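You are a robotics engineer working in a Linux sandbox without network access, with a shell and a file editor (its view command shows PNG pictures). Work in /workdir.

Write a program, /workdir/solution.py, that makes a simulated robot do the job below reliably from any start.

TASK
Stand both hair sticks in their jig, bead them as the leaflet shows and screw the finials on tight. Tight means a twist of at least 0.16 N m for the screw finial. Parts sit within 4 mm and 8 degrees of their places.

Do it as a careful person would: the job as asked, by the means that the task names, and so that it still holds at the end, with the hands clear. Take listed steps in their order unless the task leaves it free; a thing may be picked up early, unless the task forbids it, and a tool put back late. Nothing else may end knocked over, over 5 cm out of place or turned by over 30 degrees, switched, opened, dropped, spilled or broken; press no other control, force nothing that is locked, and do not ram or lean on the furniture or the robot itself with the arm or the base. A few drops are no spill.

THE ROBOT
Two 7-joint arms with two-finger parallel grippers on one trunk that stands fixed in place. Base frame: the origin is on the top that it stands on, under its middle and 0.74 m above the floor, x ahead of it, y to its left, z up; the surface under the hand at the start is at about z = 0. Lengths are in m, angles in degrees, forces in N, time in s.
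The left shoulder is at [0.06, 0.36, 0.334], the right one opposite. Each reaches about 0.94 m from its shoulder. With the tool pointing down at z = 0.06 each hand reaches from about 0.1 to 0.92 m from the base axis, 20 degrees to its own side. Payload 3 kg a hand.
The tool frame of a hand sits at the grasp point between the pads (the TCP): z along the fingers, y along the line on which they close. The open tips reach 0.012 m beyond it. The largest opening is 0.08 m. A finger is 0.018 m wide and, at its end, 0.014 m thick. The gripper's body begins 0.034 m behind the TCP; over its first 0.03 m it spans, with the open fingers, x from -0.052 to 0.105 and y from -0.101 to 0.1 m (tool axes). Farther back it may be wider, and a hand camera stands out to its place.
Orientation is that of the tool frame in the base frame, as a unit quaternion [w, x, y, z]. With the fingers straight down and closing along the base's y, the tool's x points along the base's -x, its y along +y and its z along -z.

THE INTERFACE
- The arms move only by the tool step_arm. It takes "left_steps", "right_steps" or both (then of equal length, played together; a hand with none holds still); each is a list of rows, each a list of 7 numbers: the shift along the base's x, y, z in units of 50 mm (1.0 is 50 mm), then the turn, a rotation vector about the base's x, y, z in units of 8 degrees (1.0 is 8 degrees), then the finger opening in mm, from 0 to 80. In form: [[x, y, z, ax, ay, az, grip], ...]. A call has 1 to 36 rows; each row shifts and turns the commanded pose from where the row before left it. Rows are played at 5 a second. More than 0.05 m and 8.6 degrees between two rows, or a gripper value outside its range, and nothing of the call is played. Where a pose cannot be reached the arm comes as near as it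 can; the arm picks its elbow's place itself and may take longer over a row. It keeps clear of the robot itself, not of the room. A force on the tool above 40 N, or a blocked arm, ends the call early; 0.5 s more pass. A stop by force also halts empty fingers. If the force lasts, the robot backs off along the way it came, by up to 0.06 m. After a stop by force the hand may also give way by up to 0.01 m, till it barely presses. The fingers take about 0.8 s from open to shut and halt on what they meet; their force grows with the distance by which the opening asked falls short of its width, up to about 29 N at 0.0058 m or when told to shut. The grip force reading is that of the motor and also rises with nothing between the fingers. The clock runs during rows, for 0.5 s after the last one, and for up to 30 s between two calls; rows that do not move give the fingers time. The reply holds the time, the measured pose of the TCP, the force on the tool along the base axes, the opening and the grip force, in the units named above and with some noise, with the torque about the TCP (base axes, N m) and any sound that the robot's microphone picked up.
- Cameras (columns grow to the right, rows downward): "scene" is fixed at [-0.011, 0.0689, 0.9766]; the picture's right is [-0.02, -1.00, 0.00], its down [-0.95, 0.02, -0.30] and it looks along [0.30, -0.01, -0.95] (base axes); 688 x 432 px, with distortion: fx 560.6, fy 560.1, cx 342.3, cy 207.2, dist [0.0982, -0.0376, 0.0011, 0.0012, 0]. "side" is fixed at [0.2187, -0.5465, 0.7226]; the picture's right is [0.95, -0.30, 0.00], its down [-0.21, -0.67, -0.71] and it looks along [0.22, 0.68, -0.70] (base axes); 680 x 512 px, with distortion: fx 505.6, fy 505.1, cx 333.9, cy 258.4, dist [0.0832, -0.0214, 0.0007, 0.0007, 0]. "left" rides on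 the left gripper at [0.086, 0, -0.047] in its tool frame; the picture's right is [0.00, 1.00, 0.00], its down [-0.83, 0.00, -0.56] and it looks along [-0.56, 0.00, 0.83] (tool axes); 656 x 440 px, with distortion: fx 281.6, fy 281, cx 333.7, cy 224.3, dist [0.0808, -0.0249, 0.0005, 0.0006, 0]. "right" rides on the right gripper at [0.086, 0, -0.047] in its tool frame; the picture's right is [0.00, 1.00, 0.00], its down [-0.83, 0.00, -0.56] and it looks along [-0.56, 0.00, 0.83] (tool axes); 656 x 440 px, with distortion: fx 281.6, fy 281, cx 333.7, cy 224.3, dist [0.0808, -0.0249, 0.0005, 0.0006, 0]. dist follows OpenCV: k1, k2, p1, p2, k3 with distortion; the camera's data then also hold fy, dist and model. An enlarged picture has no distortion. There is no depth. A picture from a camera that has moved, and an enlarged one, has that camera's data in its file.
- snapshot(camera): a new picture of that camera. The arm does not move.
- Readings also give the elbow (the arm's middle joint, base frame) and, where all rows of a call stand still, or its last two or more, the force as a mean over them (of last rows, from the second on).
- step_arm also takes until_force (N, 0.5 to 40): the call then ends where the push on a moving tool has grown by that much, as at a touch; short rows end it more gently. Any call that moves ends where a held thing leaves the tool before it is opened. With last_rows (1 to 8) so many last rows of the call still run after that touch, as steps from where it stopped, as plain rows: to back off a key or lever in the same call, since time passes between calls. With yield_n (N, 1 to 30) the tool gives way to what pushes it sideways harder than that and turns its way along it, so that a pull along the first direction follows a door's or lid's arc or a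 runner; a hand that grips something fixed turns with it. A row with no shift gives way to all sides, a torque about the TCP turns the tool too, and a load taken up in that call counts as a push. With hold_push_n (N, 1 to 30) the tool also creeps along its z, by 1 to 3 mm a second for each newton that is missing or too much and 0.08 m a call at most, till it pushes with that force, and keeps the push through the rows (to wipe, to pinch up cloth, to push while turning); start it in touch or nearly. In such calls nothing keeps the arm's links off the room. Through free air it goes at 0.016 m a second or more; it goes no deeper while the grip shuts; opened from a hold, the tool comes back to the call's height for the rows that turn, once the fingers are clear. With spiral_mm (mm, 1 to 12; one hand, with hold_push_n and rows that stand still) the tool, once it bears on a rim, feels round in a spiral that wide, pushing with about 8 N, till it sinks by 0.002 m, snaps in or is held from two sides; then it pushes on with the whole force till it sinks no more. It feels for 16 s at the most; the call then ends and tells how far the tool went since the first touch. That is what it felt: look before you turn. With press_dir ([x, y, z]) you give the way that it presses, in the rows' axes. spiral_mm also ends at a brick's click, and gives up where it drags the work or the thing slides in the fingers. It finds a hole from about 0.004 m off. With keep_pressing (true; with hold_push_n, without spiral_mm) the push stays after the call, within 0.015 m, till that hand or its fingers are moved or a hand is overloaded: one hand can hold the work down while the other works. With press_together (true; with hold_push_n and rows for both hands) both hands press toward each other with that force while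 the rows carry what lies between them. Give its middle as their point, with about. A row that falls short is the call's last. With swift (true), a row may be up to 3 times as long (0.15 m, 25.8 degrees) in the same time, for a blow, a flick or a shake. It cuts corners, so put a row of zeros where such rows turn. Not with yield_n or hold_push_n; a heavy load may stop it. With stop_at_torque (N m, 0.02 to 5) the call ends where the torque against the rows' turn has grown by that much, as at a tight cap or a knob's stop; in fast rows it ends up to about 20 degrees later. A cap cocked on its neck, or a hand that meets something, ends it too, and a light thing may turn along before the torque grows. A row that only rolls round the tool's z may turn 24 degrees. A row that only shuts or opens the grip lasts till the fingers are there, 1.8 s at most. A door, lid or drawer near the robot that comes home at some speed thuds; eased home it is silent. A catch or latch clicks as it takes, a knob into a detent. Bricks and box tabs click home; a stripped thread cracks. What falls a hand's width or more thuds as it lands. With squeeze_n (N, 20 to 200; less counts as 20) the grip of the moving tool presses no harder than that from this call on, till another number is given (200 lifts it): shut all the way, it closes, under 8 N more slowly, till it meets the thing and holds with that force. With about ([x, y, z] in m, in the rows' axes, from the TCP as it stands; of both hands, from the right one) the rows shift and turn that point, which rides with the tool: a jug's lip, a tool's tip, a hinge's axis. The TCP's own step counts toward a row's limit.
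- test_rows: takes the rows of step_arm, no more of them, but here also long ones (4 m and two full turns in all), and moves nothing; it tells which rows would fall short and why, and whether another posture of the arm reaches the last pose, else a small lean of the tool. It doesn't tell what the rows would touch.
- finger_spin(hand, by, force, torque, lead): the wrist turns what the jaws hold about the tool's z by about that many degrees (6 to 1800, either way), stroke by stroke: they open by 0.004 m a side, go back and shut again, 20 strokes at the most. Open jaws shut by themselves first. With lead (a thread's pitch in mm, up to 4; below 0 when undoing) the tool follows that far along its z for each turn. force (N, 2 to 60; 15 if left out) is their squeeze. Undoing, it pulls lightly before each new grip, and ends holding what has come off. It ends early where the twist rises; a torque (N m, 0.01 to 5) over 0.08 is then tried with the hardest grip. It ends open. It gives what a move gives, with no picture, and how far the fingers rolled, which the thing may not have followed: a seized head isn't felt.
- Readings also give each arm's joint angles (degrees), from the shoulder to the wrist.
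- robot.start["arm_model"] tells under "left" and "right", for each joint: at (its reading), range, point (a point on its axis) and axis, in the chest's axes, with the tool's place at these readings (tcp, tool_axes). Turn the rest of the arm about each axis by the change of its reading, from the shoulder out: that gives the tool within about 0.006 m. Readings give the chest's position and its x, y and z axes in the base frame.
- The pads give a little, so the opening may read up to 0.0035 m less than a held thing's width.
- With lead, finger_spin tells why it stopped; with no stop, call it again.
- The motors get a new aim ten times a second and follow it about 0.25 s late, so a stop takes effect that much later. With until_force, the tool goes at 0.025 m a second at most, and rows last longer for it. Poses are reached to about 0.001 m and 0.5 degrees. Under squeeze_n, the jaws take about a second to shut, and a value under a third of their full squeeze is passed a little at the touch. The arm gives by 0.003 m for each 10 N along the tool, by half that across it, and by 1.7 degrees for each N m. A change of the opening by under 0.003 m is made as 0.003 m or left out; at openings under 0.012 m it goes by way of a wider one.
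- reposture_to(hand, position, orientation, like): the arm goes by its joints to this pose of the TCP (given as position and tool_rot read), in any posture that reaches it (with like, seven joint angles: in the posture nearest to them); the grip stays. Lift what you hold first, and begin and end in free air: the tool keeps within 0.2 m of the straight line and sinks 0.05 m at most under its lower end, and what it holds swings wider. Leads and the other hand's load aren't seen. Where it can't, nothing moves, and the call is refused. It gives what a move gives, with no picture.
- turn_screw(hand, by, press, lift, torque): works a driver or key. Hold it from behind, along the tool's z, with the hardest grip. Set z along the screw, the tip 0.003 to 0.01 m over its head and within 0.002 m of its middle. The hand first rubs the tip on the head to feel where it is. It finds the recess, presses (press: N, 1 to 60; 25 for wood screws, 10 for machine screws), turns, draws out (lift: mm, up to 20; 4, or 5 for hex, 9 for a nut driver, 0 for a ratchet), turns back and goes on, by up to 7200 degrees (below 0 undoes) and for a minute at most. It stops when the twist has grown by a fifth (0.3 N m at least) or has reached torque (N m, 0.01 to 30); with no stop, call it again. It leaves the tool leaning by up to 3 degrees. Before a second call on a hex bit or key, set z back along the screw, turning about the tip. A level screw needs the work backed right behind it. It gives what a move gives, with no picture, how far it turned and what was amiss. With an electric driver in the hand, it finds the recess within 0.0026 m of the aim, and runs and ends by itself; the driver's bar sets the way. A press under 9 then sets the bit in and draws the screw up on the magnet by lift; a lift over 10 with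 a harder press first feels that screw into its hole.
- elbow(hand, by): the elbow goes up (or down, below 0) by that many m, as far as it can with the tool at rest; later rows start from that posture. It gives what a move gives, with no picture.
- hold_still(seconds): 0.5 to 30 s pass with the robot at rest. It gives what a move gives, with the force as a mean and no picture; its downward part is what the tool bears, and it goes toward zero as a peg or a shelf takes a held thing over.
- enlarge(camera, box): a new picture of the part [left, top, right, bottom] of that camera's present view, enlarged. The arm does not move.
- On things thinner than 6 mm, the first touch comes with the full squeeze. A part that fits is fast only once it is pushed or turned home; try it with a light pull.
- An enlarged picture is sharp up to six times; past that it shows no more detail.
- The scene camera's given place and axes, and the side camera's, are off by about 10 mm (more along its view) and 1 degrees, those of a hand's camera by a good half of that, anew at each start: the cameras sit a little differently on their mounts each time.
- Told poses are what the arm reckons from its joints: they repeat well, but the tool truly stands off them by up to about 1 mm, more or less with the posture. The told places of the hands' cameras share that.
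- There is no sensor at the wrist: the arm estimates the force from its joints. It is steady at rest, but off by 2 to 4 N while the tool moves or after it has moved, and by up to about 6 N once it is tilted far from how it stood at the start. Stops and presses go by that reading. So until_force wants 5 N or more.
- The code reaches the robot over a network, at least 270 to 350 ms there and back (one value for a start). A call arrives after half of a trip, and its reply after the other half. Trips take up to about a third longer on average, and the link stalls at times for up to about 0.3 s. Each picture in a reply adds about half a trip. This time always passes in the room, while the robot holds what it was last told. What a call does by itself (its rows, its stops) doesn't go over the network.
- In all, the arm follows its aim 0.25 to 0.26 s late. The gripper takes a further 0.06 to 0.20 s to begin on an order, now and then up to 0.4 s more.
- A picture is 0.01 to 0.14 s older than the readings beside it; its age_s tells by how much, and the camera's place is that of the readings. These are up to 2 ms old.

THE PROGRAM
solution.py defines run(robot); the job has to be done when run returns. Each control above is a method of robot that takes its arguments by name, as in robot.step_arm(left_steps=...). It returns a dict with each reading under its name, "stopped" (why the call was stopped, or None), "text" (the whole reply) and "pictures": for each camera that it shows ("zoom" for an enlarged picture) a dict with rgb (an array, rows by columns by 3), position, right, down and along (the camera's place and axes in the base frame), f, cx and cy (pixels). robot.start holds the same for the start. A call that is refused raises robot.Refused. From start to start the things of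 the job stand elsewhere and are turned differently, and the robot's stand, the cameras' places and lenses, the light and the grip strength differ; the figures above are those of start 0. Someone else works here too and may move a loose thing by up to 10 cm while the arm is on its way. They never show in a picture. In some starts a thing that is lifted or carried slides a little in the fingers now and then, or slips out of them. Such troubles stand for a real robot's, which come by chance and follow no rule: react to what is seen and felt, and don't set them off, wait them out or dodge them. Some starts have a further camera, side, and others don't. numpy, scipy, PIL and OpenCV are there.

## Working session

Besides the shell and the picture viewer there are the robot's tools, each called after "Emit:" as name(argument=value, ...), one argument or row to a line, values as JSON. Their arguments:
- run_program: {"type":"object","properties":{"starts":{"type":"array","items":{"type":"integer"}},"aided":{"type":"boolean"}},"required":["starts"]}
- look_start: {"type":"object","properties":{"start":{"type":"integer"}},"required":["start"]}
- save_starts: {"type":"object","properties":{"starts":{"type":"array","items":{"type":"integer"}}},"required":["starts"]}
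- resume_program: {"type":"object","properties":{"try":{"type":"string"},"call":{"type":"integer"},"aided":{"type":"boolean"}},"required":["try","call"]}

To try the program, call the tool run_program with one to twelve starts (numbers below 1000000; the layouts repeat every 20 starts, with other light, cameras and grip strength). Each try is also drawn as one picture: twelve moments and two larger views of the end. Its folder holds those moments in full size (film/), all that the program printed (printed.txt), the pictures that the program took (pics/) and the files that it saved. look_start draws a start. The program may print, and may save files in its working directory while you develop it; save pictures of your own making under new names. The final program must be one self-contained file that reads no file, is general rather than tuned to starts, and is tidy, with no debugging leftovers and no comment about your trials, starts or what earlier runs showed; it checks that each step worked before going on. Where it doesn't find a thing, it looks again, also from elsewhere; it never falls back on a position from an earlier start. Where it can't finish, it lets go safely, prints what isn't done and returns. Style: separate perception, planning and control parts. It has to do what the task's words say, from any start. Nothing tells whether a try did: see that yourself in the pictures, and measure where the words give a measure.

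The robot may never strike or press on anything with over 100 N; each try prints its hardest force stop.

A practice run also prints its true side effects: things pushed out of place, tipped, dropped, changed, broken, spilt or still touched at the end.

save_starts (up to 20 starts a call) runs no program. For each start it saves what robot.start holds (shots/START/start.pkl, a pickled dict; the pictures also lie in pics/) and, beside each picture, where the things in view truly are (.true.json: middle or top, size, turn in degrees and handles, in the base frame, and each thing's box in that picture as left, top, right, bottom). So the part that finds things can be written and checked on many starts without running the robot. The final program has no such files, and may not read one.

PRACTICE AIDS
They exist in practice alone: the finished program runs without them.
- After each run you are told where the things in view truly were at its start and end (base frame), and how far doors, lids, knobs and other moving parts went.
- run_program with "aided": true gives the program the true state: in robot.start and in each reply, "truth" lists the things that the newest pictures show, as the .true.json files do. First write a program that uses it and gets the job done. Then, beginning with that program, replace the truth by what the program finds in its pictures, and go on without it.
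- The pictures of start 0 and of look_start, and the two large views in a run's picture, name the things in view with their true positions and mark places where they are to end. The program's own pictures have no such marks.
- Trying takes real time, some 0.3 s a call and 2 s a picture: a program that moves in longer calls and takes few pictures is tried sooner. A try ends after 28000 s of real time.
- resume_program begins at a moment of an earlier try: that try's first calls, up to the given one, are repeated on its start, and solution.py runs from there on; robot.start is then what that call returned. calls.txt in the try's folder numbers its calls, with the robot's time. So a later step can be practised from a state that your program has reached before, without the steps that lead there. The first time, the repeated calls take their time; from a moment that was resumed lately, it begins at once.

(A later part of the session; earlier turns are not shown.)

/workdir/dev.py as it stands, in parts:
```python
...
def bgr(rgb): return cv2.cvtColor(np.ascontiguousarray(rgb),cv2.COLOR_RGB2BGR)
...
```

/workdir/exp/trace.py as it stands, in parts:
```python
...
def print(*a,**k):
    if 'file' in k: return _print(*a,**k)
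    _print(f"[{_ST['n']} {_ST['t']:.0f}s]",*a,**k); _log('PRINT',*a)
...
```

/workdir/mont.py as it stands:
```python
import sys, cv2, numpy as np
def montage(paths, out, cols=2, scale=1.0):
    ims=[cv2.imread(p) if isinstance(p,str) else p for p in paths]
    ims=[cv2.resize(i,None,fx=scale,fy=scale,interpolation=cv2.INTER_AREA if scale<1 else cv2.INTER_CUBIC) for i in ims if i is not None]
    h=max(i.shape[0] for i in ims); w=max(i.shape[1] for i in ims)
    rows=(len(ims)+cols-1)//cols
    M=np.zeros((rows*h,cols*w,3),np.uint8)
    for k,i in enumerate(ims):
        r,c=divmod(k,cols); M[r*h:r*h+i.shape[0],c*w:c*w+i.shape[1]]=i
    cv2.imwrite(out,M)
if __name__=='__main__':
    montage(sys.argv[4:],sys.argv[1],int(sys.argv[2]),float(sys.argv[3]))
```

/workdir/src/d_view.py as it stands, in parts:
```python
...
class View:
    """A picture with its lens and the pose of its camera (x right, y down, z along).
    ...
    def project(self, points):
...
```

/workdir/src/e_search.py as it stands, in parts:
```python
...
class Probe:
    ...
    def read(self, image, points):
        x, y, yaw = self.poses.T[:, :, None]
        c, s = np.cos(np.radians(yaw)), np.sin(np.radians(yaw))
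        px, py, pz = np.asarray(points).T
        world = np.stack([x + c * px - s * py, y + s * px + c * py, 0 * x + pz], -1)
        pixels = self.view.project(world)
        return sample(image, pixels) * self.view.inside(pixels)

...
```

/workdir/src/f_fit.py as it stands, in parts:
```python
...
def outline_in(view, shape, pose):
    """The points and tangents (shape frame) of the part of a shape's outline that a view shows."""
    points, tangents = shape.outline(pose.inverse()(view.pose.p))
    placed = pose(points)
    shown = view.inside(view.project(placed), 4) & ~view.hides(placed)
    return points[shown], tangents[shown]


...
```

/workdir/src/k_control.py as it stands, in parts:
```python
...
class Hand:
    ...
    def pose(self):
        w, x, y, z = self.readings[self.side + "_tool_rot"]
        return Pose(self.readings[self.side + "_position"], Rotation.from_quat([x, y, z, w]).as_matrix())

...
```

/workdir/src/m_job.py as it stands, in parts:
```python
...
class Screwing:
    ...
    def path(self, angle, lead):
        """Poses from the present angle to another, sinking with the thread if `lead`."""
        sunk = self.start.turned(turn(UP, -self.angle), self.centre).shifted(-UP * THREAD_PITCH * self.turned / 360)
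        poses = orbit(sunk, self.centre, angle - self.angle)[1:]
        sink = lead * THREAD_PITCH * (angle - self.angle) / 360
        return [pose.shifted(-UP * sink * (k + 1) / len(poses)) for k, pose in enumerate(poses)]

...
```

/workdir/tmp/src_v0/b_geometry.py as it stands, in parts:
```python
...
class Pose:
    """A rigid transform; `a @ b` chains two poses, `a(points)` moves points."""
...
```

```bash
cd /workdir && sed -n '/thread a red/,$p' runs/016_start2/trace.txt | cut -c1-190 | head -110
```

```text
[105  174.8] ===== thread a red round bead on the right stick
[105  174.8] to_look  way right cost 0.48 n 2 p (363.3 -230.0 178.1) z [-0.28 -0.16 -0.94] j [ 26. -11.  -2. 155.  -3.  56.  -4.] 0.8s
[106  178.5]  . r repo read_board/travel (355.3 -114.4 184.0) g30.0 F [1.0, 1.6, -2.1] Mz 0.2
[107  181.3]  . r repo read_board/travel (363.1 -230.2 178.3) g30.0 F [1.6, 1.5, 0.0] Mz -0.06
[108  182.3]  . r step _rb2/read_board (363.1 -230.0 178.3) g30.0 F [1.6, 1.5, 0.0] Mz -0.05
[109  182.3] search board [109] 0.979; (368.0 -230.0 0.0) yaw 85.0 0.2s
[110  182.3] board ['gold finial', 'yellow barrel bead', 'white barrel bead', 'teal round bead', 'red round bead', 'gold spacer bead', 'white barrel bead', 'gold finial', 'purple round bead'
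[110  182.3] to_take_part red round bead  way right cost 2.11 n 2 p (437.9 -233.8 66.3) z [ 0.  0. -1.] j [ 18.  11.   0. 156.  -0.  13. -11.] 0.5s
[111  187.3]  . r repo take_part/travel (437.5 -234.0 66.5) g30.0 F [1.0, 0.7, 1.7] Mz 0.03
[112  188.4]  . r step thread_bead/take_part (437.5 -233.9 66.6) g30.0 F [1.1, 0.7, 1.5] Mz 0.04
[113  188.4] find_part red round bead [113] sup 0.81 p (437.6 -234.3 21.4) z [0. 0. 1.] yaw 85.0 0.1s
[114  191.3]  . r step thread_bead/take_part (437.9 -234.3 32.5) g30.0 F [0.1, 0.2, 0.2] Mz 0.03
[115  192.9]  . r step take/set_grip (437.9 -234.3 32.5) g16.3 F [0.1, 0.2, 0.2] Mz 0.04
[116  194.9]  . r step thread_bead/take_part (437.7 -234.6 104.3) g16.3 F [2.2, 2.1, -1.2] Mz 0.0
[116  194.9] to_thread right  way right cost 1.76 n 4 p (308.6 -70.4 230.5) z [-0. -0. -1.] j [ 49. -20.  -0. 156.  -0.  44. -11.] 0.3s
[117  197.0]  . r repo set_on_rod/travel (411.4 -52.3 285.6) g16.3 F [1.5, -0.5, 0.7] Mz -0.05
[118  198.3]  . r repo set_on_rod/travel (307.8 -70.6 229.9) g16.3 F [2.0, -0.1, 0.1] Mz 0.05
[119  199.3]  . r step thread_bead/set_on_rod (308.2 -70.6 230.0) g16.3 F [2.2, 0.0, 0.2] Mz 0.05
[121  201.4]  . r step set_on_rod/look_twice (265.1 -45.4 230.8) g16.3 F [2.4, -0.4, -0.8] Mz 0.06
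[122  201.4] find_rod_tip [120, 122] sup 0.76 p (284.7 -59.7 196.4) z [0. 0. 1.] yaw 0.0 0.3s
[123  201.4] find_held_part red round bead [123] sup 0.90 p (1.0 -0.0 10.7) z [ 0.002 -0.    -1.   ] yaw -180.0 0.2s
[124  204.6]  . r step thread_bead/set_on_rod (285.1 -59.3 210.4) g16.3 F [2.0, 1.5, 0.3] Mz 0.11
[125  206.6]  . r step thread_bead/set_on_rod (285.2 -59.0 200.3) g16.3 F [0.5, 0.5, 1.1] Mz 0.08
[126  208.8]  . r step attempt/thread_bead (285.6 -59.0 172.7) g16.3 F [0.6, -0.6, 0.8] Mz 0.04
[127  210.2]  . r step release/set_grip (285.5 -59.1 172.6) g30.2 F [0.6, -0.7, 0.8] Mz 0.03
[128  212.1]  . r step attempt/thread_bead (284.9 -59.2 237.7) g30.2 F [0.8, -0.8, -0.7] Mz -0.03
[129  212.1] find_part red round bead [129] sup 0.77 p (285.0 -59.0 126.4) z [-0. -0.  1.] yaw 0.0 0.1s
[129  212.1] ===== thread a gold spacer bead on the left stick
[129  212.1] to_take_part gold spacer bead  way right cost 2.15 n 2 p (389.6 -229.9 64.9) z [ 0.  0. -1.] j [ 23.   7.  -1. 163.   1.  10.  -9.] 0.6s
[130  214.7]  . r repo take_part/travel (463.9 -134.0 231.6) g30.2 F [-0.7, 0.3, -0.7] Mz -0.02
[131  216.3]  . r repo take_part/travel (389.3 -229.6 64.7) g30.2 F [1.2, 0.1, 0.3] Mz 0.06
[132  217.3]  . r step thread_bead/take_part (389.7 -229.3 65.1) g30.2 F [1.2, 0.2, 0.2] Mz 0.04
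[133  217.3] find_part gold spacer bead [133] sup 0.96 p (389.5 -230.8 21.2) z [-0. -0.  1.] yaw 85.0 0.1s
[134  220.2]  . r step thread_bead/take_part (389.3 -230.6 31.3) g30.2 F [0.6, 0.0, 0.8] Mz 0.07
[135  221.8]  . r step take/set_grip (389.2 -230.6 31.3) g14.4 F [0.7, 0.1, 0.7] Mz 0.05
[136  223.8]  . r step thread_bead/take_part (389.0 -230.6 103.0) g14.4 F [1.5, 1.2, -1.1] Mz -0.11
[136  223.8] to_thread right  way right cost 1.32 n 4 p (307.1 9.3 229.5) z [ 0. -0. -1.] j [ 54.  -9.   2. 146.   0.  43.  -4.] 0.3s
[137  225.6]  . r repo set_on_rod/travel (487.0 -212.4 220.0) g14.4 F [0.5, 0.3, -1.1] Mz -0.04
[138  227.4]  . r repo set_on_rod/travel (307.0 9.4 229.6) g14.4 F [1.5, -0.6, 0.6] Mz 0.03
[139  228.4]  . r step thread_bead/set_on_rod (307.2 9.2 229.5) g14.4 F [1.5, -0.5, 0.4] Mz 0.03
[141  230.5]  . r step set_on_rod/look_twice (263.6 34.4 229.2) g14.4 F [1.2, 0.0, 0.4] Mz 0.1
[142  230.5] find_rod_tip [140, 142] sup 0.84 p (284.9 21.0 196.1) z [0. 0. 1.] yaw 0.0 0.3s
[143  230.5] find_held_part gold spacer bead [143] sup 0.82 p (0.2 -0.0 9.5) z [-0.001 -0.    -1.   ] yaw -180.0 0.2s
[144  233.8]  . r step thread_bead/set_on_rod (284.7 21.4 208.7) g14.4 F [1.1, -0.8, 0.3] Mz 0.07
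[145  235.8]  . r step thread_bead/set_on_rod (284.6 21.2 198.4) g14.4 F [-0.1, 0.0, 1.5] Mz 0.0
[146  238.0]  . r step attempt/thread_bead (285.3 21.3 172.3) g14.4 F [1.0, -0.2, 0.3] Mz -0.07
[147  239.7]  . r step release/set_grip (285.3 21.3 172.3) g30.5 F [1.1, -0.2, 0.3] Mz -0.08
[148  241.5]  . r step attempt/thread_bead (284.6 21.0 234.9) g30.5 F [0.7, 0.4, -0.7] Mz 0.05
[149  241.5] find_part gold spacer bead [149] sup 0.81 p (284.7 20.4 126.5) z [-0.  0.  1.] yaw -0.0 0.1s
[149  241.5] ===== thread a yellow barrel bead on the right stick
[149  241.5] to_take_part yellow barrel bead  way right cost 2.67 n 2 p (385.3 -279.9 67.1) z [ 0.  0. -1.] j [ 98.  23. -68. 161.  66.  23.  58.] 0.6s
[150  244.6]  . r repo take_part/travel (414.4 46.1 289.9) g30.5 F [-0.5, -0.1, -0.4] Mz -0.05
[151  247.5]  . r repo take_part/travel (385.4 -279.6 67.0) g30.5 F [1.9, 0.6, -1.4] Mz 0.04
[152  249.2]  . r step thread_bead/take_part (385.4 -279.6 67.0) g30.5 F [2.0, 0.5, -1.4] Mz 0.04
[153  249.2] find_part yellow barrel bead [153] sup 0.97 p (384.7 -280.3 21.6) z [-0. -0.  1.] yaw 85.0 0.1s
[154  252.2]  . r step thread_bead/take_part (384.8 -280.3 33.7) g30.5 F [0.7, 0.4, 0.6] Mz 0.01
[155  253.6]  . r step take/set_grip (384.7 -280.3 33.7) g13.7 F [0.5, 0.3, 0.5] Mz 0.02
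[156  255.6]  . r step thread_bead/take_part (384.7 -280.1 105.8) g13.7 F [2.4, 0.1, -0.1] Mz 0.02
[156  255.6] to_thread right  way right cost 1.76 n 4 p (306.2 -72.1 233.5) z [ 0. -0. -1.] j [121. -59. -70. 152. -58.  72.  33.] 0.3s
[157  255.6] REFUSED reposture_to it found no way there; nothing moved
[157  255.6] PRINT Trouble at 'thread a yellow barrel bead on the right stick': reposture_to was refused: it found no way there; nothing moved
[158  259.3]  . r step clear_hands/back_off (384.9 -279.7 185.8) g13.7 F [0.9, -0.2, -1.7] Mz -0.08
[158  259.3] to_lay right  way right cost 0.75 n 2 p (180.0 180.7 105.0) z [-0. -0. -1.] j [ 44.  26.  32. 125. -25.  35.  65.] 0.7s
[159  262.8]  . r repo lay_down/travel (402.9 -26.7 187.2) g13.7 F [1.0, -0.5, -1.0] Mz -0.07
[160  265.5]  . r repo lay_down/travel (358.6 137.7 573.2) g13.7 F [-0.1, -0.3, 0.5] Mz -0.04
[161  267.2]  . r repo lay_down/travel (318.4 196.2 306.6) g13.7 F [1.8, -0.4, 1.2] Mz 0.07
[162  269.0]  . r repo lay_down/travel (179.5 180.6 104.6) g13.7 F [1.6, -0.9, 0.0] Mz 0.1
[163  270.0]  . r step put_away/lay_down (179.7 180.8 104.9) g13.7 F [1.9, -0.6, 0.0] Mz 0.03
[164  271.6]  . r step put_away/lay_down (180.1 180.8 34.9) g13.7 F [0.2, 0.6, -1.5] Mz 0.07
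[165  274.3]  . r step put_away/lay_down (180.1 181.2 13.5) g13.7 F [2.4, -0.7, 0.5] Mz 0.02 stopped in row 9 (right hand): the force on the tool changed by as much as was asked; the command
[166  275.5]  . r step put_away/lay_down (180.1 181.2 13.5) g13.7 F [2.4, -0.5, 0.3] Mz 0.03
[167  276.9]  . r step release/set_grip (180.0 180.6 13.8) g25.7 F [1.6, 0.2, 0.5] Mz -0.07
[168  278.5]  . r step put_away/lay_down (180.1 180.3 93.8) g25.7 F [1.3, 0.6, -1.1] Mz 0.01
[169  280.5]  . r repo park/travel (483.8 -73.9 368.2) g25.7 F [1.8, 1.3, 0.1] Mz -0.01
[170  282.6]  . r repo park/travel (357.3 -360.0 600.6) g25.7 F [1.8, -0.2, 0.6] Mz 0.03
[170  282.6] to_look  way left cost 0.24 n 2 p (367.0 -228.3 178.1) z [-0.16  0.28 -0.94] j [63. 42. -0. 77.  1. 80.  2.] 0.8s
[171  285.1]  . l repo read_board/travel (488.8 196.5 529.6) g79.7 F [-0.8, 0.8, -0.5] Mz 0.0
[172  286.9]  . l repo read_board/travel (501.4 -33.9 384.3) g79.7 F [0.9, 1.5, -1.1] Mz 0.02
[173  288.7]  . l repo read_board/travel (366.9 -228.3 178.4) g79.7 F [0.3, 2.1, -1.2] Mz -0.03
[174  289.7]  . l step _rb2/read_board (367.0 -228.1 178.3) g79.7 F [0.3, 2.4, -2.1] Mz -0.01
[175  289.7] search board [175] 0.982; (367.0 -228.0 0.0) yaw 85.0 0.3s
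[176  289.7] board ['gold finial', 'gold finial', 'gold spacer bead', 'teal round bead', 'white barrel bead', 'gold finial', 'purple round bead', 'gold spacer bead', 'white barrel bead', 're
[176  289.7] PRINT Trouble at 'thread a yellow barrel bead on the right stick': cannot find a yellow barrel bead
[177  295.1]  . l step clear_hands/back_off (366.8 -228.1 258.4) g79.7 F [1.4, 2.9, -1.2] Mz -0.1
[178  297.3]  . l repo park/travel (500.5 92.6 500.0) g79.7 F [0.9, 2.0, -2.1] Mz 0.1
[179  299.4]  . l repo park/travel (357.5 360.1 600.7) g79.7 F [-0.1, 1.9, -0.5] Mz 0.02
[179  299.4] to_look  way left cost 0.23 n 2 p (367.0 -186.0 173.1) z [ 0.    0.11 -0.99] j [ 62.  27.  -0. 105.  -4.  54. -26.] 0.8s
[180  302.2]  . l repo read_board/travel (506.7 101.8 439.0) g79.7 F [1.4, 0.9, -1.2] Mz -0.02
[181  304.1]  . l repo read_board/travel (366.9 -186.8 172.9) g79.7 F [0.7, 2.6, -1.1] Mz 0.0
[182  305.1]  . l step _rb2/read_board (367.0 -186.7 172.9) g79.7 F [0.5, 2.5, -1.0] Mz 0.01
[183  305.1] search board [183] 0.975; (364.0 -227.0 0.0) yaw 84.0 0.2s
[184  305.1] board ['gold finial', 'gold spacer bead', 'teal round bead', 'white barrel bead', 'gold finial', 'purple round bead', 'white barrel bead', 'red round bead']
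[184  305.1] PRINT Trouble at 'thread a yellow barrel bead on the right stick': cannot find a yellow barrel bead
[185  310.4]  . l step clear_hands/back_off (366.9 -185.4 253.3) g79.7 F [0.2, 0.0, -1.2] Mz -0.08
[186  313.1]  . l repo park/travel (492.1 110.0 473.2) g79.7 F [0.1, -0.2, -1.0] Mz 0.04
[187  314.9]  . l repo park/travel (357.4 360.1 600.9) g79.7 F [-0.5, 0.2, -1.6] Mz 0.01
[187  314.9] to_look  way left cost 0.23 n 2 p (364.0 -185.0 173.1) z [ 0.    0.11 -0.99] j [ 61.  26.   0. 105.  -4.  54. -26.] 0.8s
[188  317.7]  . l repo read_board/travel (505.8 100.1 438.9) g79.7 F [0.1, 1.3, 1.3] Mz -0.1
[189  320.4]  . l repo read_board/travel (364.7 -184.0 173.0) g79.7 F [0.8, 0.0, -2.0] Mz 0.07
[190  322.2]  . l step _rb2/read_board (363.8 -185.5 173.1) g79.7 F [-0.1, -0.1, -1.7] Mz 0.04
[191  322.2] search board [191] 0.975; (364.0 -226.0 0.0) yaw -96.0 0.3s
[192  322.2] board ['red round bead', 'white barrel bead', 'purple round bead', 'gold finial', 'white barrel bead', 'teal round bead', 'gold spacer bead', 'gold finial']
[192  322.2] PRINT Trouble at 'thread a yellow barrel bead on the right stick': cannot find a yellow barrel bead
[193  327.5]  . l step clear_hands/back_off (364.0 -185.1 253.6) g79.7 F [0.1, 1.8, -2.7] Mz -0.11
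[194  330.1]  . l repo park/travel (490.4 109.8 472.7) g79.7 F [-0.3, 1.0, -1.5] Mz 0.08
[195  332.0]  . l repo park/travel (357.6 359.9 600.4) g79.7 F [-1.4, 0.2, -1.4] Mz 0.06
[195  332.0] to_look  way left cost 0.23 n 2 p (363.0 -224.3 178.1) z [-0.16  0.28 -0.94] j [62. 41.  1. 79.  0. 80.  2.] 0.8s
[196  334.7]  . l repo read_board/travel (487.2 195.8 527.4) g79.7 F [-1.2, 1.9, 0.5] Mz -0.02
[197  337.3]  . l repo read_board/travel (499.5 -30.2 382.0) g79.7 F [0.4, 2.1, 0.4] Mz 0.07
[198  339.0]  . l repo read_board/travel (363.4 -224.2 178.0) g79.7 F [0.5, 0.3, -0.3] Mz -0.06
```

```bash
cd /workdir && cut -c1-220 runs/016_start5/trace.txt | sed -n '/stand the right/,$p' | head -120
```

```text
[ 30   40.7] ===== stand the right stick
[ 30   40.7] to_look  way right cost 0.46 n 2 p (147.3 108.3 212.6) z [-0.49  0.28 -0.83] j [ 71.  -2.   0. 143.  52.  45.  62.] 0.7s
[ 31   44.8]  . r repo find_sticks/travel (147.5 108.1 212.5) g79.9 F [1.5, 1.7, 1.2] Mz 0.11
[ 32   45.9]  . r step stand_stick/find_sticks (147.3 108.0 212.5) g79.9 F [1.6, 1.7, 1.2] Mz 0.11
[ 33   45.9] search rest [33] 0.964; (128.0 160.0 0.0) yaw -89.0 0.1s
[ 33   45.9] search stick [33] 0.993; (101.0 181.1 0.0) yaw -87.0; 0.945; (155.0 184.1 0.0) yaw -88.0; 0.868; (99.0 206.1 0.0) yaw -90.0; 0.712; (129.0 145.0 0.0) yaw -177.0; 0.699; (158.0 149.0 0.0) yaw 99.0 0.2s
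[ 37   50.7]  . r step find_sticks/look_twice (187.1 177.7 212.9) g79.9 F [3.7, 2.1, 0.5] Mz 0.15
[ 40   50.7] find_lying_stick [34, 38] sup 0.81 p (99.2 236.4 24.4) z [ 0.049 -0.999 -0.001] yaw 2.8 2.3s
[ 40   50.7] find_lying_stick [35, 39] sup 0.84 p (149.4 238.9 24.0) z [ 0.049 -0.999  0.003] yaw 2.8 2.2s
[ 40   50.7] find_lying_stick [36, 40] sup 0.61 p (98.4 253.8 27.3) z [ 0.049 -0.998 -0.032] yaw 2.8 2.2s
[ 40   50.7] to_take_for_standing  None 1.7s
[ 41   63.4]  . r step take_stick/set_grip (187.0 177.7 212.9) g24.3 F [3.8, 2.1, 0.5] Mz 0.16
[ 42   66.3]  . r repo take_stick/travel (191.6 146.1 176.4) g24.3 F [2.3, 2.6, 0.9] Mz 0.17
[ 43   69.0]  . r repo take_stick/travel (190.8 125.5 152.8) g24.3 F [2.5, 1.5, -0.7] Mz 0.04
[ 44   72.7]  . r repo take_stick/travel (153.1 163.3 116.6) g24.3 F [1.6, 2.0, -0.2] Mz 0.02
[ 45   73.8]  . r step move_stick/take_stick (153.1 163.4 116.6) g24.3 F [1.5, 2.1, -0.5] Mz 0.01
[ 46   73.8] find [46] sup 0.86 p (148.7 239.3 25.1) z [ 0.049 -0.999 -0.001] yaw 2.8 0.1s
[ 47   76.3]  . r step move_stick/take_stick (152.6 163.1 51.8) g24.3 F [1.1, 1.7, 0.3] Mz -0.04
[ 48   78.5]  . r step move_stick/take_stick (152.4 163.1 26.6) g24.3 F [1.9, 1.8, -0.2] Mz 0.01
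[ 49   80.2]  . r step take/set_grip (152.5 163.0 26.5) g7.0 F [1.9, 1.9, -0.1] Mz 0.01
[ 50   81.9]  . r step move_stick/take_stick (152.5 162.8 41.2) g7.0 F [1.5, 2.4, -0.7] Mz 0.01
[ 51   83.9]  . r step move_stick/take_stick (152.3 163.5 141.9) g7.0 F [0.2, 1.6, -1.4] Mz -0.17
[ 51   83.9] to_take_for_standing  way left cost 0.41 n 2 p (518.7 -231.3 105.8) z [ 0.35  0.35 -0.87] j [ 59.  58.   0.  63. -31.  70. -63.]; (617.8 -132.2 7.0) yaw -45.0; StickGrasp(along=0.135, lean=30, roll=0, cost=0
[ 51   83.9] to_lay_for_standing right  way right cost 0.81 n 2 p (563.8 -186.1 99.4) z [-0.  0. -1.] j [ -24.   27.   41.  129.  -32.   34. -184.] 10.2s
[ 52   96.8]  . r repo lay_down/travel (328.1 -55.7 125.2) g7.0 F [-1.0, 2.2, -1.2] Mz 0.17
[ 53   98.9]  . r repo lay_down/travel (348.5 -312.2 144.3) g7.0 F [-0.2, 3.6, -0.4] Mz 0.34
[ 54  101.0]  . r repo lay_down/travel (563.9 -185.6 99.6) g7.0 F [1.0, 3.0, -0.3] Mz 0.02
[ 55  102.1]  . r step move_stick/lay_down (564.1 -186.0 99.4) g7.0 F [1.0, 3.0, -0.2] Mz -0.01
[ 56  103.9]  . r step move_stick/lay_down (563.8 -186.4 29.7) g7.0 F [0.2, 2.4, -0.3] Mz 0.15
[ 57  106.4]  . r step move_stick/lay_down (564.0 -186.0 12.4) g7.0 F [0.2, 2.1, 1.5] Mz -0.08 stops so far: 1, the hardest at 40 N stopped in row 8 (right hand): the force on the tool passed its limit at 40 N (the readi
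[ 58  107.7]  . r step move_stick/lay_down (564.0 -186.0 12.4) g7.0 F [0.7, 2.5, 1.0] Mz -0.1 stops so far: 1, the hardest at 40 N
[ 59  109.2]  . r step release/set_grip (563.9 -186.0 12.7) g19.0 F [0.5, 1.3, 1.0] Mz -0.03 stops so far: 1, the hardest at 40 N
[ 60  111.0]  . r step move_stick/lay_down (563.6 -185.8 92.9) g19.0 F [0.2, 3.5, -0.4] Mz -0.14 stops so far: 1, the hardest at 40 N
[ 60  111.0] to_look  way right cost 0.26 n 2 p (545.7 -247.5 214.9) z [-0.21 -0.12 -0.97] j [ 14.   8.   0. 125.  -4.  61. -13.] 0.8s
[ 61  114.6]  . r repo find_sticks/travel (469.8 -225.8 70.1) g19.0 F [0.9, 1.4, -0.4] Mz 0.02 stops so far: 1, the hardest at 40 N
[ 62  118.0]  . r repo find_sticks/travel (545.4 -248.0 214.8) g19.0 F [1.0, 2.9, -1.1] Mz 0.01 stops so far: 1, the hardest at 40 N
[ 63  119.1]  . r step move_stick/find_sticks (545.5 -248.1 215.1) g19.0 F [1.0, 3.0, -0.9] Mz 0.03 stops so far: 1, the hardest at 40 N
[ 64  119.1] search rest [64]  0.1s
[ 64  119.1] search stick [64] 0.996; (576.0 -174.3 0.0) yaw -135.0; 0.917; (366.0 -145.2 0.0) yaw -81.0; 0.910; (373.0 -180.3 0.0) yaw 101.0; 0.793; (377.0 -202.3 0.0) yaw 102.0 0.2s
[ 69  124.5]  . r step find_sticks/look_twice (505.8 -178.2 214.8) g19.0 F [1.4, 3.9, 0.2] Mz 0.09 stops so far: 1, the hardest at 40 N
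[ 73  124.5] find_lying_stick [65, 70] sup 0.88 p (617.7 -131.4 3.2) z [-0.704 -0.71   0.038] yaw -44.8 2.6s
[ 73  124.5] find_lying_stick [66, 71] sup 0.46 p (378.7 -209.9 13.8) z [-0.216  0.967 -0.138] yaw 100.9 2.5s
[ 73  124.5] find_lying_stick [67, 72] sup 0.55 p (383.5 -226.2 19.7) z [-0.259  0.92  -0.294] yaw 102.7 2.4s
[ 73  124.5] find_lying_stick [68, 73] sup 0.63 p (385.8 -239.6 17.8) z [-0.254  0.936 -0.245] yaw 103.2 2.6s
[ 73  124.5] to_take_for_standing  way right cost 0.34 n 2 p (520.0 -230.1 105.8) z [ 0.33  0.33 -0.88] j [ 22.  13.  -0. 142.  96.  11.  63.]; (617.7 -131.4 3.2) yaw -44.8; StickGrasp(along=0.135, lean=30, roll=0, cost=
[ 74  139.4]  . r step take_stick/set_grip (505.8 -178.3 214.8) g24.0 F [1.3, 3.9, 0.2] Mz 0.09 stops so far: 1, the hardest at 40 N
[ 75  141.9]  . r repo take_stick/travel (470.5 -166.6 213.9) g24.0 F [3.1, 2.9, 0.6] Mz 0.14 stops so far: 1, the hardest at 40 N
[ 76  144.1]  . r repo take_stick/travel (520.1 -229.7 106.0) g24.0 F [0.5, 1.1, -0.7] Mz 0.04 stops so far: 1, the hardest at 40 N
[ 77  145.3]  . r step stand_stick/take_stick (520.0 -229.6 105.9) g24.0 F [0.4, 1.1, -0.7] Mz 0.04 stops so far: 1, the hardest at 40 N
[ 78  145.3] find [78] sup 0.78 p (617.1 -132.1 2.0) z [-0.704 -0.709  0.037] yaw -44.8 0.1s
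[ 79  147.7]  . r step stand_stick/take_stick (519.5 -230.7 40.1) g24.0 F [1.1, 1.9, -0.7] Mz -0.02 stops so far: 1, the hardest at 40 N
[ 80  149.8]  . r step stand_stick/take_stick (519.5 -230.4 15.8) g24.0 F [1.3, 1.9, -0.8] Mz 0.04 stops so far: 1, the hardest at 40 N
[ 81  151.5]  . r step take/set_grip (519.5 -230.4 15.9) g2.4 F [1.2, 2.0, -0.7] Mz 0.03 stops so far: 1, the hardest at 40 N
[ 82  153.2]  . r step stand_stick/take_stick (520.0 -230.5 31.0) g2.4 F [0.1, 2.3, -1.0] Mz -0.2 stops so far: 1, the hardest at 40 N
[ 83  155.2]  . r step stand_stick/take_stick (519.4 -231.2 130.7) g2.4 F [-0.4, 0.5, -0.7] Mz -0.12 stops so far: 1, the hardest at 40 N
[ 83  155.2] to_stand right  way right cost 1.70 n 4 p (242.4 -10.0 229.7) z [-0.87  0.   -0.5 ] j [ 145.  -51.  -97.  132.   -0.   77. -117.] 0.1s
[ 84  160.9]  . r repo insert_stick/travel (519.1 -343.5 369.6) g2.4 F [0.7, 0.6, 0.0] Mz 0.11 stops so far: 1, the hardest at 40 N
[ 85  163.1]  . r repo insert_stick/travel (446.3 -120.1 512.3) g2.4 F [4.0, 0.6, -1.4] Mz 0.04 stops so far: 1, the hardest at 40 N
[ 86  165.4]  . r repo insert_stick/travel (296.8 -15.5 630.0) g2.4 F [3.7, 1.3, -0.1] Mz 0.31 stops so far: 1, the hardest at 40 N
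[ 87  167.4]  . r repo insert_stick/travel (316.1 12.0 427.0) g2.4 F [4.5, 1.2, 0.5] Mz 0.11 stops so far: 1, the hardest at 40 N
[ 88  169.6]  . r repo insert_stick/travel (242.0 -10.0 229.8) g2.4 F [4.1, 2.0, 2.4] Mz 0.14 stops so far: 1, the hardest at 40 N
[ 89  170.7]  . r step stand_stick/insert_stick (242.0 -10.0 230.1) g2.4 F [4.4, 2.1, 2.0] Mz 0.16 stops so far: 1, the hardest at 40 N
[ 89  170.7] to_watch left  way left cost 2.72 n 2 p (190.1 129.9 310.7) z [-0.   -0.15 -0.99] j [ 17. -74.  36. 168.  43.  80. -67.] 2.6s
[ 90  174.7]  . l step insert_stick/set_grip (357.0 360.2 600.9) g80.1 F [1.4, 0.5, 1.0] Mz -0.09 stops so far: 1, the hardest at 40 N
[ 91  176.6]  . l repo insert_stick/travel (263.4 166.7 473.9) g80.1 F [1.4, 0.5, 0.0] Mz -0.05 stops so far: 1, the hardest at 40 N
[ 92  178.6]  . l repo insert_stick/travel (190.0 130.2 311.1) g80.1 F [1.6, -0.5, 1.1] Mz -0.15 stops so far: 1, the hardest at 40 N
[ 93  179.7]  . l step stand_stick/insert_stick (190.0 130.1 310.9) g80.1 F [1.5, -1.0, 1.0] Mz -0.17 stops so far: 1, the hardest at 40 N
[ 96  182.9]  . l step aim_stick/look_twice (280.3 130.2 310.7) g80.1 F [-0.8, -0.2, -0.3] Mz -0.07 stops so far: 1, the hardest at 40 N
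[ 98  182.9] find_hanging_stick [94, 97, 95, 98] sup 0.89 p (234.1 -9.1 90.6) z [-0.005 -0.002  1.   ] yaw -90.1 0.8s
[ 98  182.9] find_slot [94, 97, 95, 98] sup 0.96 p (235.1 -8.2 65.7) z [-0. -0.  1.] yaw 90.1 0.1s
[ 99  186.8]  . r step insert_stick/aim_stick (243.4 -9.2 209.9) g2.4 F [4.3, 1.6, 1.4] Mz 0.32 stops so far: 1, the hardest at 40 N
[100  189.3]  . r step insert_stick/lower_stick (244.1 -8.8 197.0) g2.4 F [3.3, 0.8, 2.2] Mz 0.17 stops so far: 1, the hardest at 40 N
[101  193.2]  . r step insert_stick/lower_stick (243.8 -9.0 149.7) g2.4 F [2.8, 1.7, 2.6] Mz 0.2 stops so far: 1, the hardest at 40 N stopped in row 15 (right hand): the force on the tool changed by as much as was asked;
[102  194.9]  . r step release/set_grip (243.8 -9.0 149.6) g30.3 F [2.8, 2.2, 1.5] Mz 0.19 stops so far: 1, the hardest at 40 N
[103  197.4]  . r step stand_stick/insert_stick (274.2 -9.6 217.0) g30.3 F [2.9, 2.5, 0.0] Mz 0.19 stops so far: 1, the hardest at 40 N
[105  200.0]  . l step check_standing/look_twice (189.6 130.2 311.2) g80.1 F [2.0, 1.2, -1.1] Mz -0.13 stops so far: 1, the hardest at 40 N
[106  200.0] find [104, 106] sup 0.93 p (235.5 -7.9 11.1) z [-0.     0.001  1.   ] yaw 90.4 0.2s
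[107  202.8]  . l repo park/travel (265.4 167.8 473.7) g80.1 F [-0.1, -1.0, -0.6] Mz -0.04 stops so far: 1, the hardest at 40 N
[108  204.8]  . l repo park/travel (357.5 360.2 600.9) g80.1 F [1.2, -2.1, -1.5] Mz -0.07 stops so far: 1, the hardest at 40 N
[108  204.8] ===== stand the left stick
[108  204.8] to_take_for_standing  None 0.1s
[108  204.8] PRINT Trouble at 'stand the left stick': no hand can take a stick from where it lies
[109  207.2]  . r step clear_hands/back_off (274.0 -9.3 270.3) g30.3 F [3.2, 1.7, 1.2] Mz 0.1 stops so far: 1, the hardest at 40 N
[110  209.7]  . r repo park/travel (405.4 -168.8 446.2) g30.3 F [3.5, 2.3, 0.9] Mz 0.05 stops so far: 1, the hardest at 40 N
[111  212.1]  . r repo park/travel (388.6 -309.5 564.2) g30.3 F [1.3, 2.4, 0.5] Mz -0.03 stops so far: 1, the hardest at 40 N
[112  214.7]  . r repo park/travel (357.4 -359.9 601.2) g30.3 F [0.2, 3.6, -1.1] Mz -0.02 stops so far: 1, the hardest at 40 N
[112  214.7] to_look  way left cost 0.49 n 2 p (115.5 101.7 212.6) z [-0.28  0.49 -0.83] j [ 74. -18.  -1. 155.   7.  76.   9.] 0.6s
[113  217.5]  . l repo find_sticks/travel (322.8 149.4 399.4) g80.1 F [1.5, 0.8, 0.8] Mz 0.0 stops so far: 1, the hardest at 40 N
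[114  219.7]  . l repo find_sticks/travel (115.6 101.5 212.3) g80.1 F [1.4, -0.3, -0.9] Mz 0.24 stops so far: 1, the hardest at 40 N
[115  220.8]  . l step stand_stick/find_sticks (115.7 101.6 212.4) g80.1 F [0.8, 0.1, -0.4] Mz 0.24 stops so far: 1, the hardest at 40 N
[116  220.8] search rest [116] 0.846; (128.0 162.0 0.0) yaw -87.0 0.2s
[116  220.8] search stick [116] 0.977; (103.0 183.1 0.0) yaw -88.0; 0.823; (102.0 206.1 0.0) yaw -85.0; 0.792; (127.0 146.0 0.0) yaw 3.0; 0.651; (106.0 145.0 0.0) yaw 1.0 0.2s
[120  225.4]  . l step find_sticks/look_twice (185.2 141.1 212.1) g80.1 F [-1.8, 1.7, 1.2] Mz 0.12 stops so far: 1, the hardest at 40 N
[123  225.4] find_lying_stick [117, 121] sup 0.80 p (98.8 237.3 26.6) z [ 0.05  -0.999 -0.014] yaw 2.9 2.6s
[123  225.4] find_lying_stick [118, 122] sup 0.69 p (97.8 248.5 26.0) z [ 0.056 -0.998  0.003] yaw 3.2 2.4s
[123  225.4] find_lying_stick [119, 123] sup 0.27 p (64.2 137.5 37.1) z [ 0.985  0.033 -0.169] yaw 91.9 2.4s
[123  225.4] to_take_for_standing  None 1.2s
[124  237.9]  . r step take_stick/set_grip (357.3 -359.9 601.3) g24.3 F [0.3, 3.6, -1.0] Mz -0.04 stops so far: 1, the hardest at 40 N
[125  240.0]  . l repo park/travel (347.5 196.0 398.0) g80.1 F [-0.3, 0.5, -0.2] Mz -0.04 stops so far: 1, the hardest at 40 N
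[126  242.0]  . l repo park/travel (357.2 360.4 601.1) g80.1 F [1.5, -0.2, 0.0] Mz -0.03 stops so far: 1, the hardest at 40 N
[127  245.1]  . r repo take_stick/travel (474.1 -60.8 363.9) g24.3 F [1.2, 1.7, -0.7] Mz 0.03 stops so far: 1, the hardest at 40 N
[128  248.2]  . r repo take_stick/travel (102.2 159.1 121.9) g24.3 F [1.0, 0.6, 2.0] Mz -0.11 stops so far: 1, the hardest at 40 N
[129  249.4]  . r step move_stick/take_stick (102.6 159.3 122.2) g24.3 F [1.4, 0.8, 1.9] Mz -0.13 stops so far: 1, the hardest at 40 N
[130  249.4] find [130] sup 0.80 p (98.9 236.5 26.4) z [ 0.049 -0.999 -0.011] yaw 2.8 0.1s
[131  251.8]  . r step move_stick/take_stick (103.2 157.9 57.2) g24.3 F [2.2, 2.0, -0.7] Mz -0.03 stops so far: 1, the hardest at 40 N
[132  254.0]  . r step move_stick/take_stick (102.9 158.6 32.2) g24.3 F [2.2, 2.2, -1.0] Mz 0.05 stops so far: 1, the hardest at 40 N
[133  255.7]  . r step take/set_grip (102.8 158.6 32.3) g7.0 F [2.3, 2.2, -1.0] Mz 0.04 stops so far: 1, the hardest at 40 N
[134  257.4]  . r step move_stick/take_stick (102.5 158.8 46.7) g7.0 F [0.2, 1.4, -0.9] Mz -0.07 stops so far: 1, the hardest at 40 N
[135  259.3]  . r step move_stick/take_stick (102.9 158.4 147.1) g7.0 F [2.5, 1.9, -0.3] Mz -0.13 stops so far: 1, the hardest at 40 N
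[135  259.3] to_take_for_standing  way right cost 0.71 n 2 p (497.5 -207.5 105.8) z [ 0.35 -0.35 -0.87] j [ 23.  11.  -0. 144. -68.  30. -51.]; (617.8 -327.8 7.0) yaw -135.0; StickGrasp(along=0.165, lean=30, roll=0, cost
[135  259.3] to_lay_for_standing right  way right cost 0.68 n 2 p (562.5 -272.9 103.7) z [ 0.19 -0.18 -0.97] j [ 12.  16.  -3. 139. -36.  20. -92.] 11.3s
[136  273.0]  . r repo lay_down/travel (386.8 66.5 275.7) g7.0 F [0.7, 1.9, -0.8] Mz -0.07 stops so far: 1, the hardest at 40 N
[137  275.2]  . r repo lay_down/travel (533.3 -156.2 445.8) g7.0 F [0.7, 2.0, -2.9] Mz -0.01 stops so far: 1, the hardest at 40 N
[138  276.9]  . r repo lay_down/travel (577.4 -203.7 277.1) g7.0 F [0.0, 3.1, 0.9] Mz -0.04 stops so far: 1, the hardest at 40 N
[139  278.6]  . r repo lay_down/travel (562.8 -272.7 103.2) g7.0 F [-0.9, 2.1, -0.1] Mz 0.01 stops so far: 1, the hardest at 40 N
[140  279.6]  . r step move_stick/lay_down (562.7 -272.3 103.5) g7.0 F [-0.9, 2.2, 0.2] Mz 0.01 stops so far: 1, the hardest at 40 N
[141  281.4]  . r step move_stick/lay_down (562.1 -272.7 33.6) g7.0 F [1.1, 3.6, -0.8] Mz 0.04 stops so far: 1, the hardest at 40 N
[142  284.0]  . r step move_stick/lay_down (562.8 -273.5 14.3) g7.0 F [0.5, 1.1, 0.3] Mz 0.14 stops so far: 1, the hardest at 40 N stopped in row 9 (right hand): the force on the tool changed by as much as was asked; the
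[143  285.4]  . r step move_stick/lay_down (562.4 -272.6 14.3) g7.0 F [0.3, 0.9, -0.2] Mz 0.12 stops so far: 1, the hardest at 40 N
[144  287.0]  . r step release/set_grip (562.4 -272.5 14.3) g19.0 F [0.4, 1.0, 0.1] Mz 0.14 stops so far: 1, the hardest at 40 N
```

```bash
cd /workdir && cut -c1-220 runs/016_start5/trace.txt | sed -n '/^\[145/,$p' | grep -v ' \. ' | head -24; grep -n "^ *57" runs/016_start5/calls.txt | cut -c1-900; ls runs/016_start5
```

```text
[145  288.7] to_look  way right cost 0.15 n 2 p (565.3 -204.4 212.6) z [ 0.28 -0.49 -0.83] j [ 26.   7.  -1. 131. -47.  50. -61.] 0.7s
[148  292.4] search rest [148]  0.1s
[148  292.4] search stick [148] 0.842; (375.0 -187.3 0.0) yaw 100.0; 0.699; (381.0 -208.3 0.0) yaw 104.0; 0.680; (580.0 -288.4 0.0) yaw 136.0 0.2s
[151  295.8] find_lying_stick [149, 151] sup 0.80 p (381.7 -228.5 11.7) z [-0.193  0.981 -0.029] yaw 99.7 1.8s
[151  295.8] to_take_for_standing  None 0.2s
[151  295.8] PRINT Trouble at 'stand the left stick': no hand can stand a stick from where it lies
[154  305.1] to_look  way left cost 0.50 n 2 p (115.5 103.7 212.6) z [-0.28  0.49 -0.83] j [ 73. -18.  -1. 155.   7.  76.   9.] 0.6s
[158  311.0] search rest [158]  0.1s
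[158  311.0] search stick [158] 0.866; (127.0 146.0 0.0) yaw 3.0; 0.687; (155.0 148.0 0.0) yaw -179.0; 0.674; (231.0 40.9 0.0) yaw 90.0; 0.673; (124.0 214.1 0.0) yaw 2.0 0.2s
[161  314.6] find_lying_stick [159, 161] sup 0.35 p (191.0 143.8 36.6) z [-0.998 -0.052 -0.042] yaw -87.0 2.6s
[161  314.6] to_look  way left cost 2.75 n 2 p (102.6 191.7 212.6) z [-0.28  0.49 -0.83] j [ 58. -37.  14. 170.  12.  82.   1.] 0.6s
[164  321.2] search rest [164]  0.1s
[164  321.2] search stick [164] 0.900; (127.0 144.0 0.0) yaw 3.0; 0.862; (123.0 225.1 0.0) yaw -177.0 0.2s
[169  325.3] find_lying_stick [165, 168] sup 0.49 p (79.0 136.4 22.5) z [0.997 0.065 0.044] yaw 93.7 2.6s
[169  325.3] find_lying_stick [166, 169] sup 0.33 p (59.8 232.2 21.2) z [ 0.984  0.026 -0.176] yaw 91.6 2.6s
[169  325.3] to_look  way left cost 0.24 n 2 p (133.4 -26.8 212.6) z [-0.49  0.28 -0.83] j [ 70.  -1.   0. 137.  22.  72.  27.] 0.8s
[172  335.9] search rest [172]  0.2s
[172  335.9] search stick [172] 0.922; (212.0 -104.2 0.0) yaw 10.0; 0.895; (127.0 134.0 0.0) yaw 2.0; 0.825; (123.0 212.1 0.0) yaw 3.0; 0.735; (105.0 133.0 0.0) yaw 0.0 0.2s
[181  341.2] find_lying_stick [173, 178] sup 0.51 p (163.6 -113.3 10.8) z [ 0.985  0.158 -0.067] yaw 9.5 2.3s
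[181  341.2] find_lying_stick [174, 179] sup 0.54 p (193.6 142.1 22.8) z [-0.999 -0.051  0.004] yaw -87.1 2.2s
[181  341.2] find_lying_stick [175, 180] sup 0.45 p (187.8 217.1 16.2) z [-0.996 -0.082  0.045] yaw 3.9 2.5s
[181  341.2] find_lying_stick [176, 181] sup 0.50 p (62.5 134.8 24.6) z [ 0.998  0.061 -0.022] yaw 93.5 2.3s
[181  341.2] to_look  way left cost 0.08 n 2 p (359.3 210.0 212.6) z [-0.56  0.   -0.83] j [ 20.  -6.   0. 144.  12.  76.  14.] 0.7s
[185  358.9] search rest [185]  0.1s
57:57 106.4 s step_arm
calls.txt
data.pkl
film
film.png
pics
printed.txt
solution.py
trace.txt
```

```bash
cd /workdir && python3 - <<'E'
exec(open('dev.py').read())
import glob
fs=[glob.glob(f'runs/016_start5/pics/{n:03d}_*.png')[0] for n in (64,148,149,65)]
print(fs)
montage([cv2.imread(f) for f in fs],'tmp/m.png',2,1.0)
E
```

```text
Traceback (most recent call last):
  File "<stdin>", line 3, in <module>
IndexError: list index out of range
```

View /workdir/tmp/m.png

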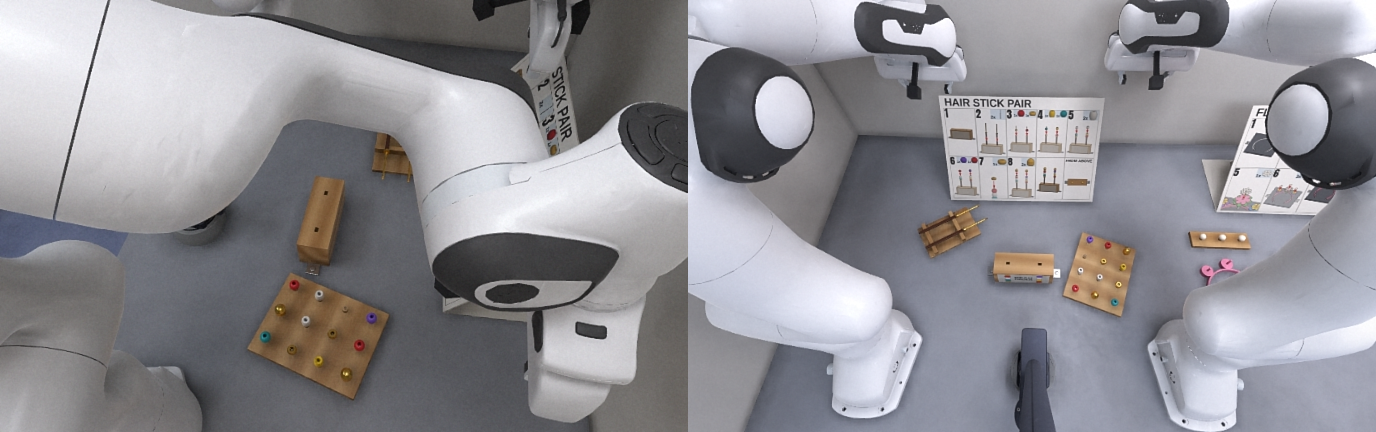

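```bash
cd /workdir && ls runs/016_start5/pics | grep png | tr '\n' ' '; echo; ls runs/016_start2/pics | grep png | wc -l; du -sh runs; grep -c . runs/016_start5/calls.txt
```

```text
000_left.png 000_right.png 000_scene.png 000_side.png 007_zoom.png 008_zoom.png 010_zoom.png 012_zoom.png 013_zoom.png 018_zoom.png 019_zoom.png 020_zoom.png 023_zoom.png 024_zoom.png 025_left.png 026_right.png 027_scene.png 028_side.png 033_zoom.png 036_zoom.png 040_right.png 041_zoom.png 042_zoom.png 043_zoom.png 045_zoom.png 047_zoom.png 048_zoom.png 056_zoom.png 080_right.png 081_zoom.png 082_zoom.png 084_zoom.png 085_zoom.png 087_zoom.png 088_zoom.png 089_zoom.png 090_zoom.png 096_zoom.png 116_zoom.png 117_zoom.png 119_zoom.png 120_zoom.png 127_zoom.png 130_zoom.png 141_left.png 142_zoom.png 143_zoom.png 144_zoom.png 147_zoom.png 148_zoom.png 149_zoom.png 157_zoom.png 178_right.png 179_zoom.png 181_zoom.png 189_left.png 190_zoom.png 192_zoom.png 196_left.png 197_zoom.png 198_zoom.png 200_zoom.png 201_zoom.png 204_left.png 205_zoom.png 206_zoom.png 207_zoom.png 209_zoom.png 211_zoom.png 212_zoom.png 213_zoom.png 214_zoom.png 219_left.png 220_zoom.png 221_zoom.png 222_zoom.png 223_zoom.png 225_zoom.png 226_zoom.png 227_zoom.png 228_zoom.png 235_left.png 236_zoom.png 238_zoom.png 241_left.png 242_zoom.png 244_zoom.png 245_zoom.png 247_zoom.png 248_zoom.png 249_zoom.png 252_left.png 253_zoom.png 254_zoom.png 255_zoom.png 256_zoom.png 259_zoom.png 260_zoom.png 261_zoom.png 262_zoom.png 270_left.png 271_zoom.png 273_zoom.png 276_left.png 277_zoom.png 278_zoom.png 280_zoom.png 281_zoom.png 285_left.png 286_zoom.png 287_zoom.png 288_zoom.png 290_zoom.png 291_zoom.png 292_zoom.png 296_left.png 297_zoom.png 298_zoom.png 299_zoom.png 300_zoom.png 303_zoom.png 304_zoom.png 305_zoom.png 306_zoom.png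 312_left.png 313_zoom.png 315_zoom.png 319_left.png 320_zoom.png 321_zoom.png 322_zoom.png 324_zoom.png 325_zoom.png 326_zoom.png 329_left.png 330_zoom.png 331_zoom.png 332_zoom.png 334_zoom.png 335_zoom.png 336_zoom.png 341_left.png 342_zoom.png 343_zoom.png 344_zoom.png 345_zoom.png 347_zoom.png 348_zoom.png 349_zoom.png 350_zoom.png 
62
699M	runs
310
```

```bash
cd /workdir && cat > rv.py <<'E'
exec(open('/workdir/dev.py').read())
class Run:
    def __init__(s,name):
        s.dir=sorted(glob.glob(f'/workdir/runs/{name}*'))[0]
        calls=[l.split() for l in open(s.dir+'/calls.txt')]
        ns=[int(c[0]) for c in calls if c[3] in('snapshot','enlarge')]
        fs=sorted(f for f in glob.glob(s.dir+'/pics/*.png') if not os.path.basename(f).startswith('000'))
        fs.sort(key=lambda f:int(os.path.basename(f).split('_')[0]))
        s.files=dict(zip(ns,fs)); s.data=pickle.load(open(s.dir+'/data.pkl','rb'))
        s.views={d[1]:d for d in s.data if d[0]=='view'}
    def img(s,n): return cv2.imread(s.files[n])
    def view(s,n):
        j=json.load(open(s.files[n][:-4]+'.json')); j['rgb']=cv2.cvtColor(s.img(n),cv2.COLOR_BGR2RGB)
        v=View(j)
        if n in s.views:
            d=s.views[n]; v.pose=Pose(*d[3]); v.tool=Pose(*d[4]); v.boxes=d[5]
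        v.n=n; return v
    def fits(s,name=None): return [d for d in s.data if d[0]=='fit' and name in(None,d[2])]
    def truth(s,n): return [d for d in s.data if d[0]=='truth' and d[1]<=n][-1][2]
    def show(s,*ns,cols=2,scale=1.0): montage([s.img(n) for n in ns],'/workdir/tmp/m.png',cols,scale)
def draw(v,shape,pose,img=None,col=(0,255,0)):
    img=bgr(v.rgb).copy() if img is None else img
    pts,_=outline_in(v,shape,pose)
    for p in v.project(pose(pts)) if len(pts) else []: cv2.circle(img,(int(round(p[0])),int(round(p[1]))),0,col,-1)
    return img
E
head -3 runs/016_start5/calls.txt; python3 - <<'E'
exec(open('rv.py').read())
r=Run('016_start5'); r.show(64,148,149,65)
print(json.load(open(r.files[65][:-4]+'.json')).keys())
E
```

```text
1 2.0 s step_arm
2 4.1 s step_arm
3 7.0 s reposture_to
dict_keys(['position', 'right', 'down', 'along', 'f', 'cx', 'cy', 'age_s'])
```

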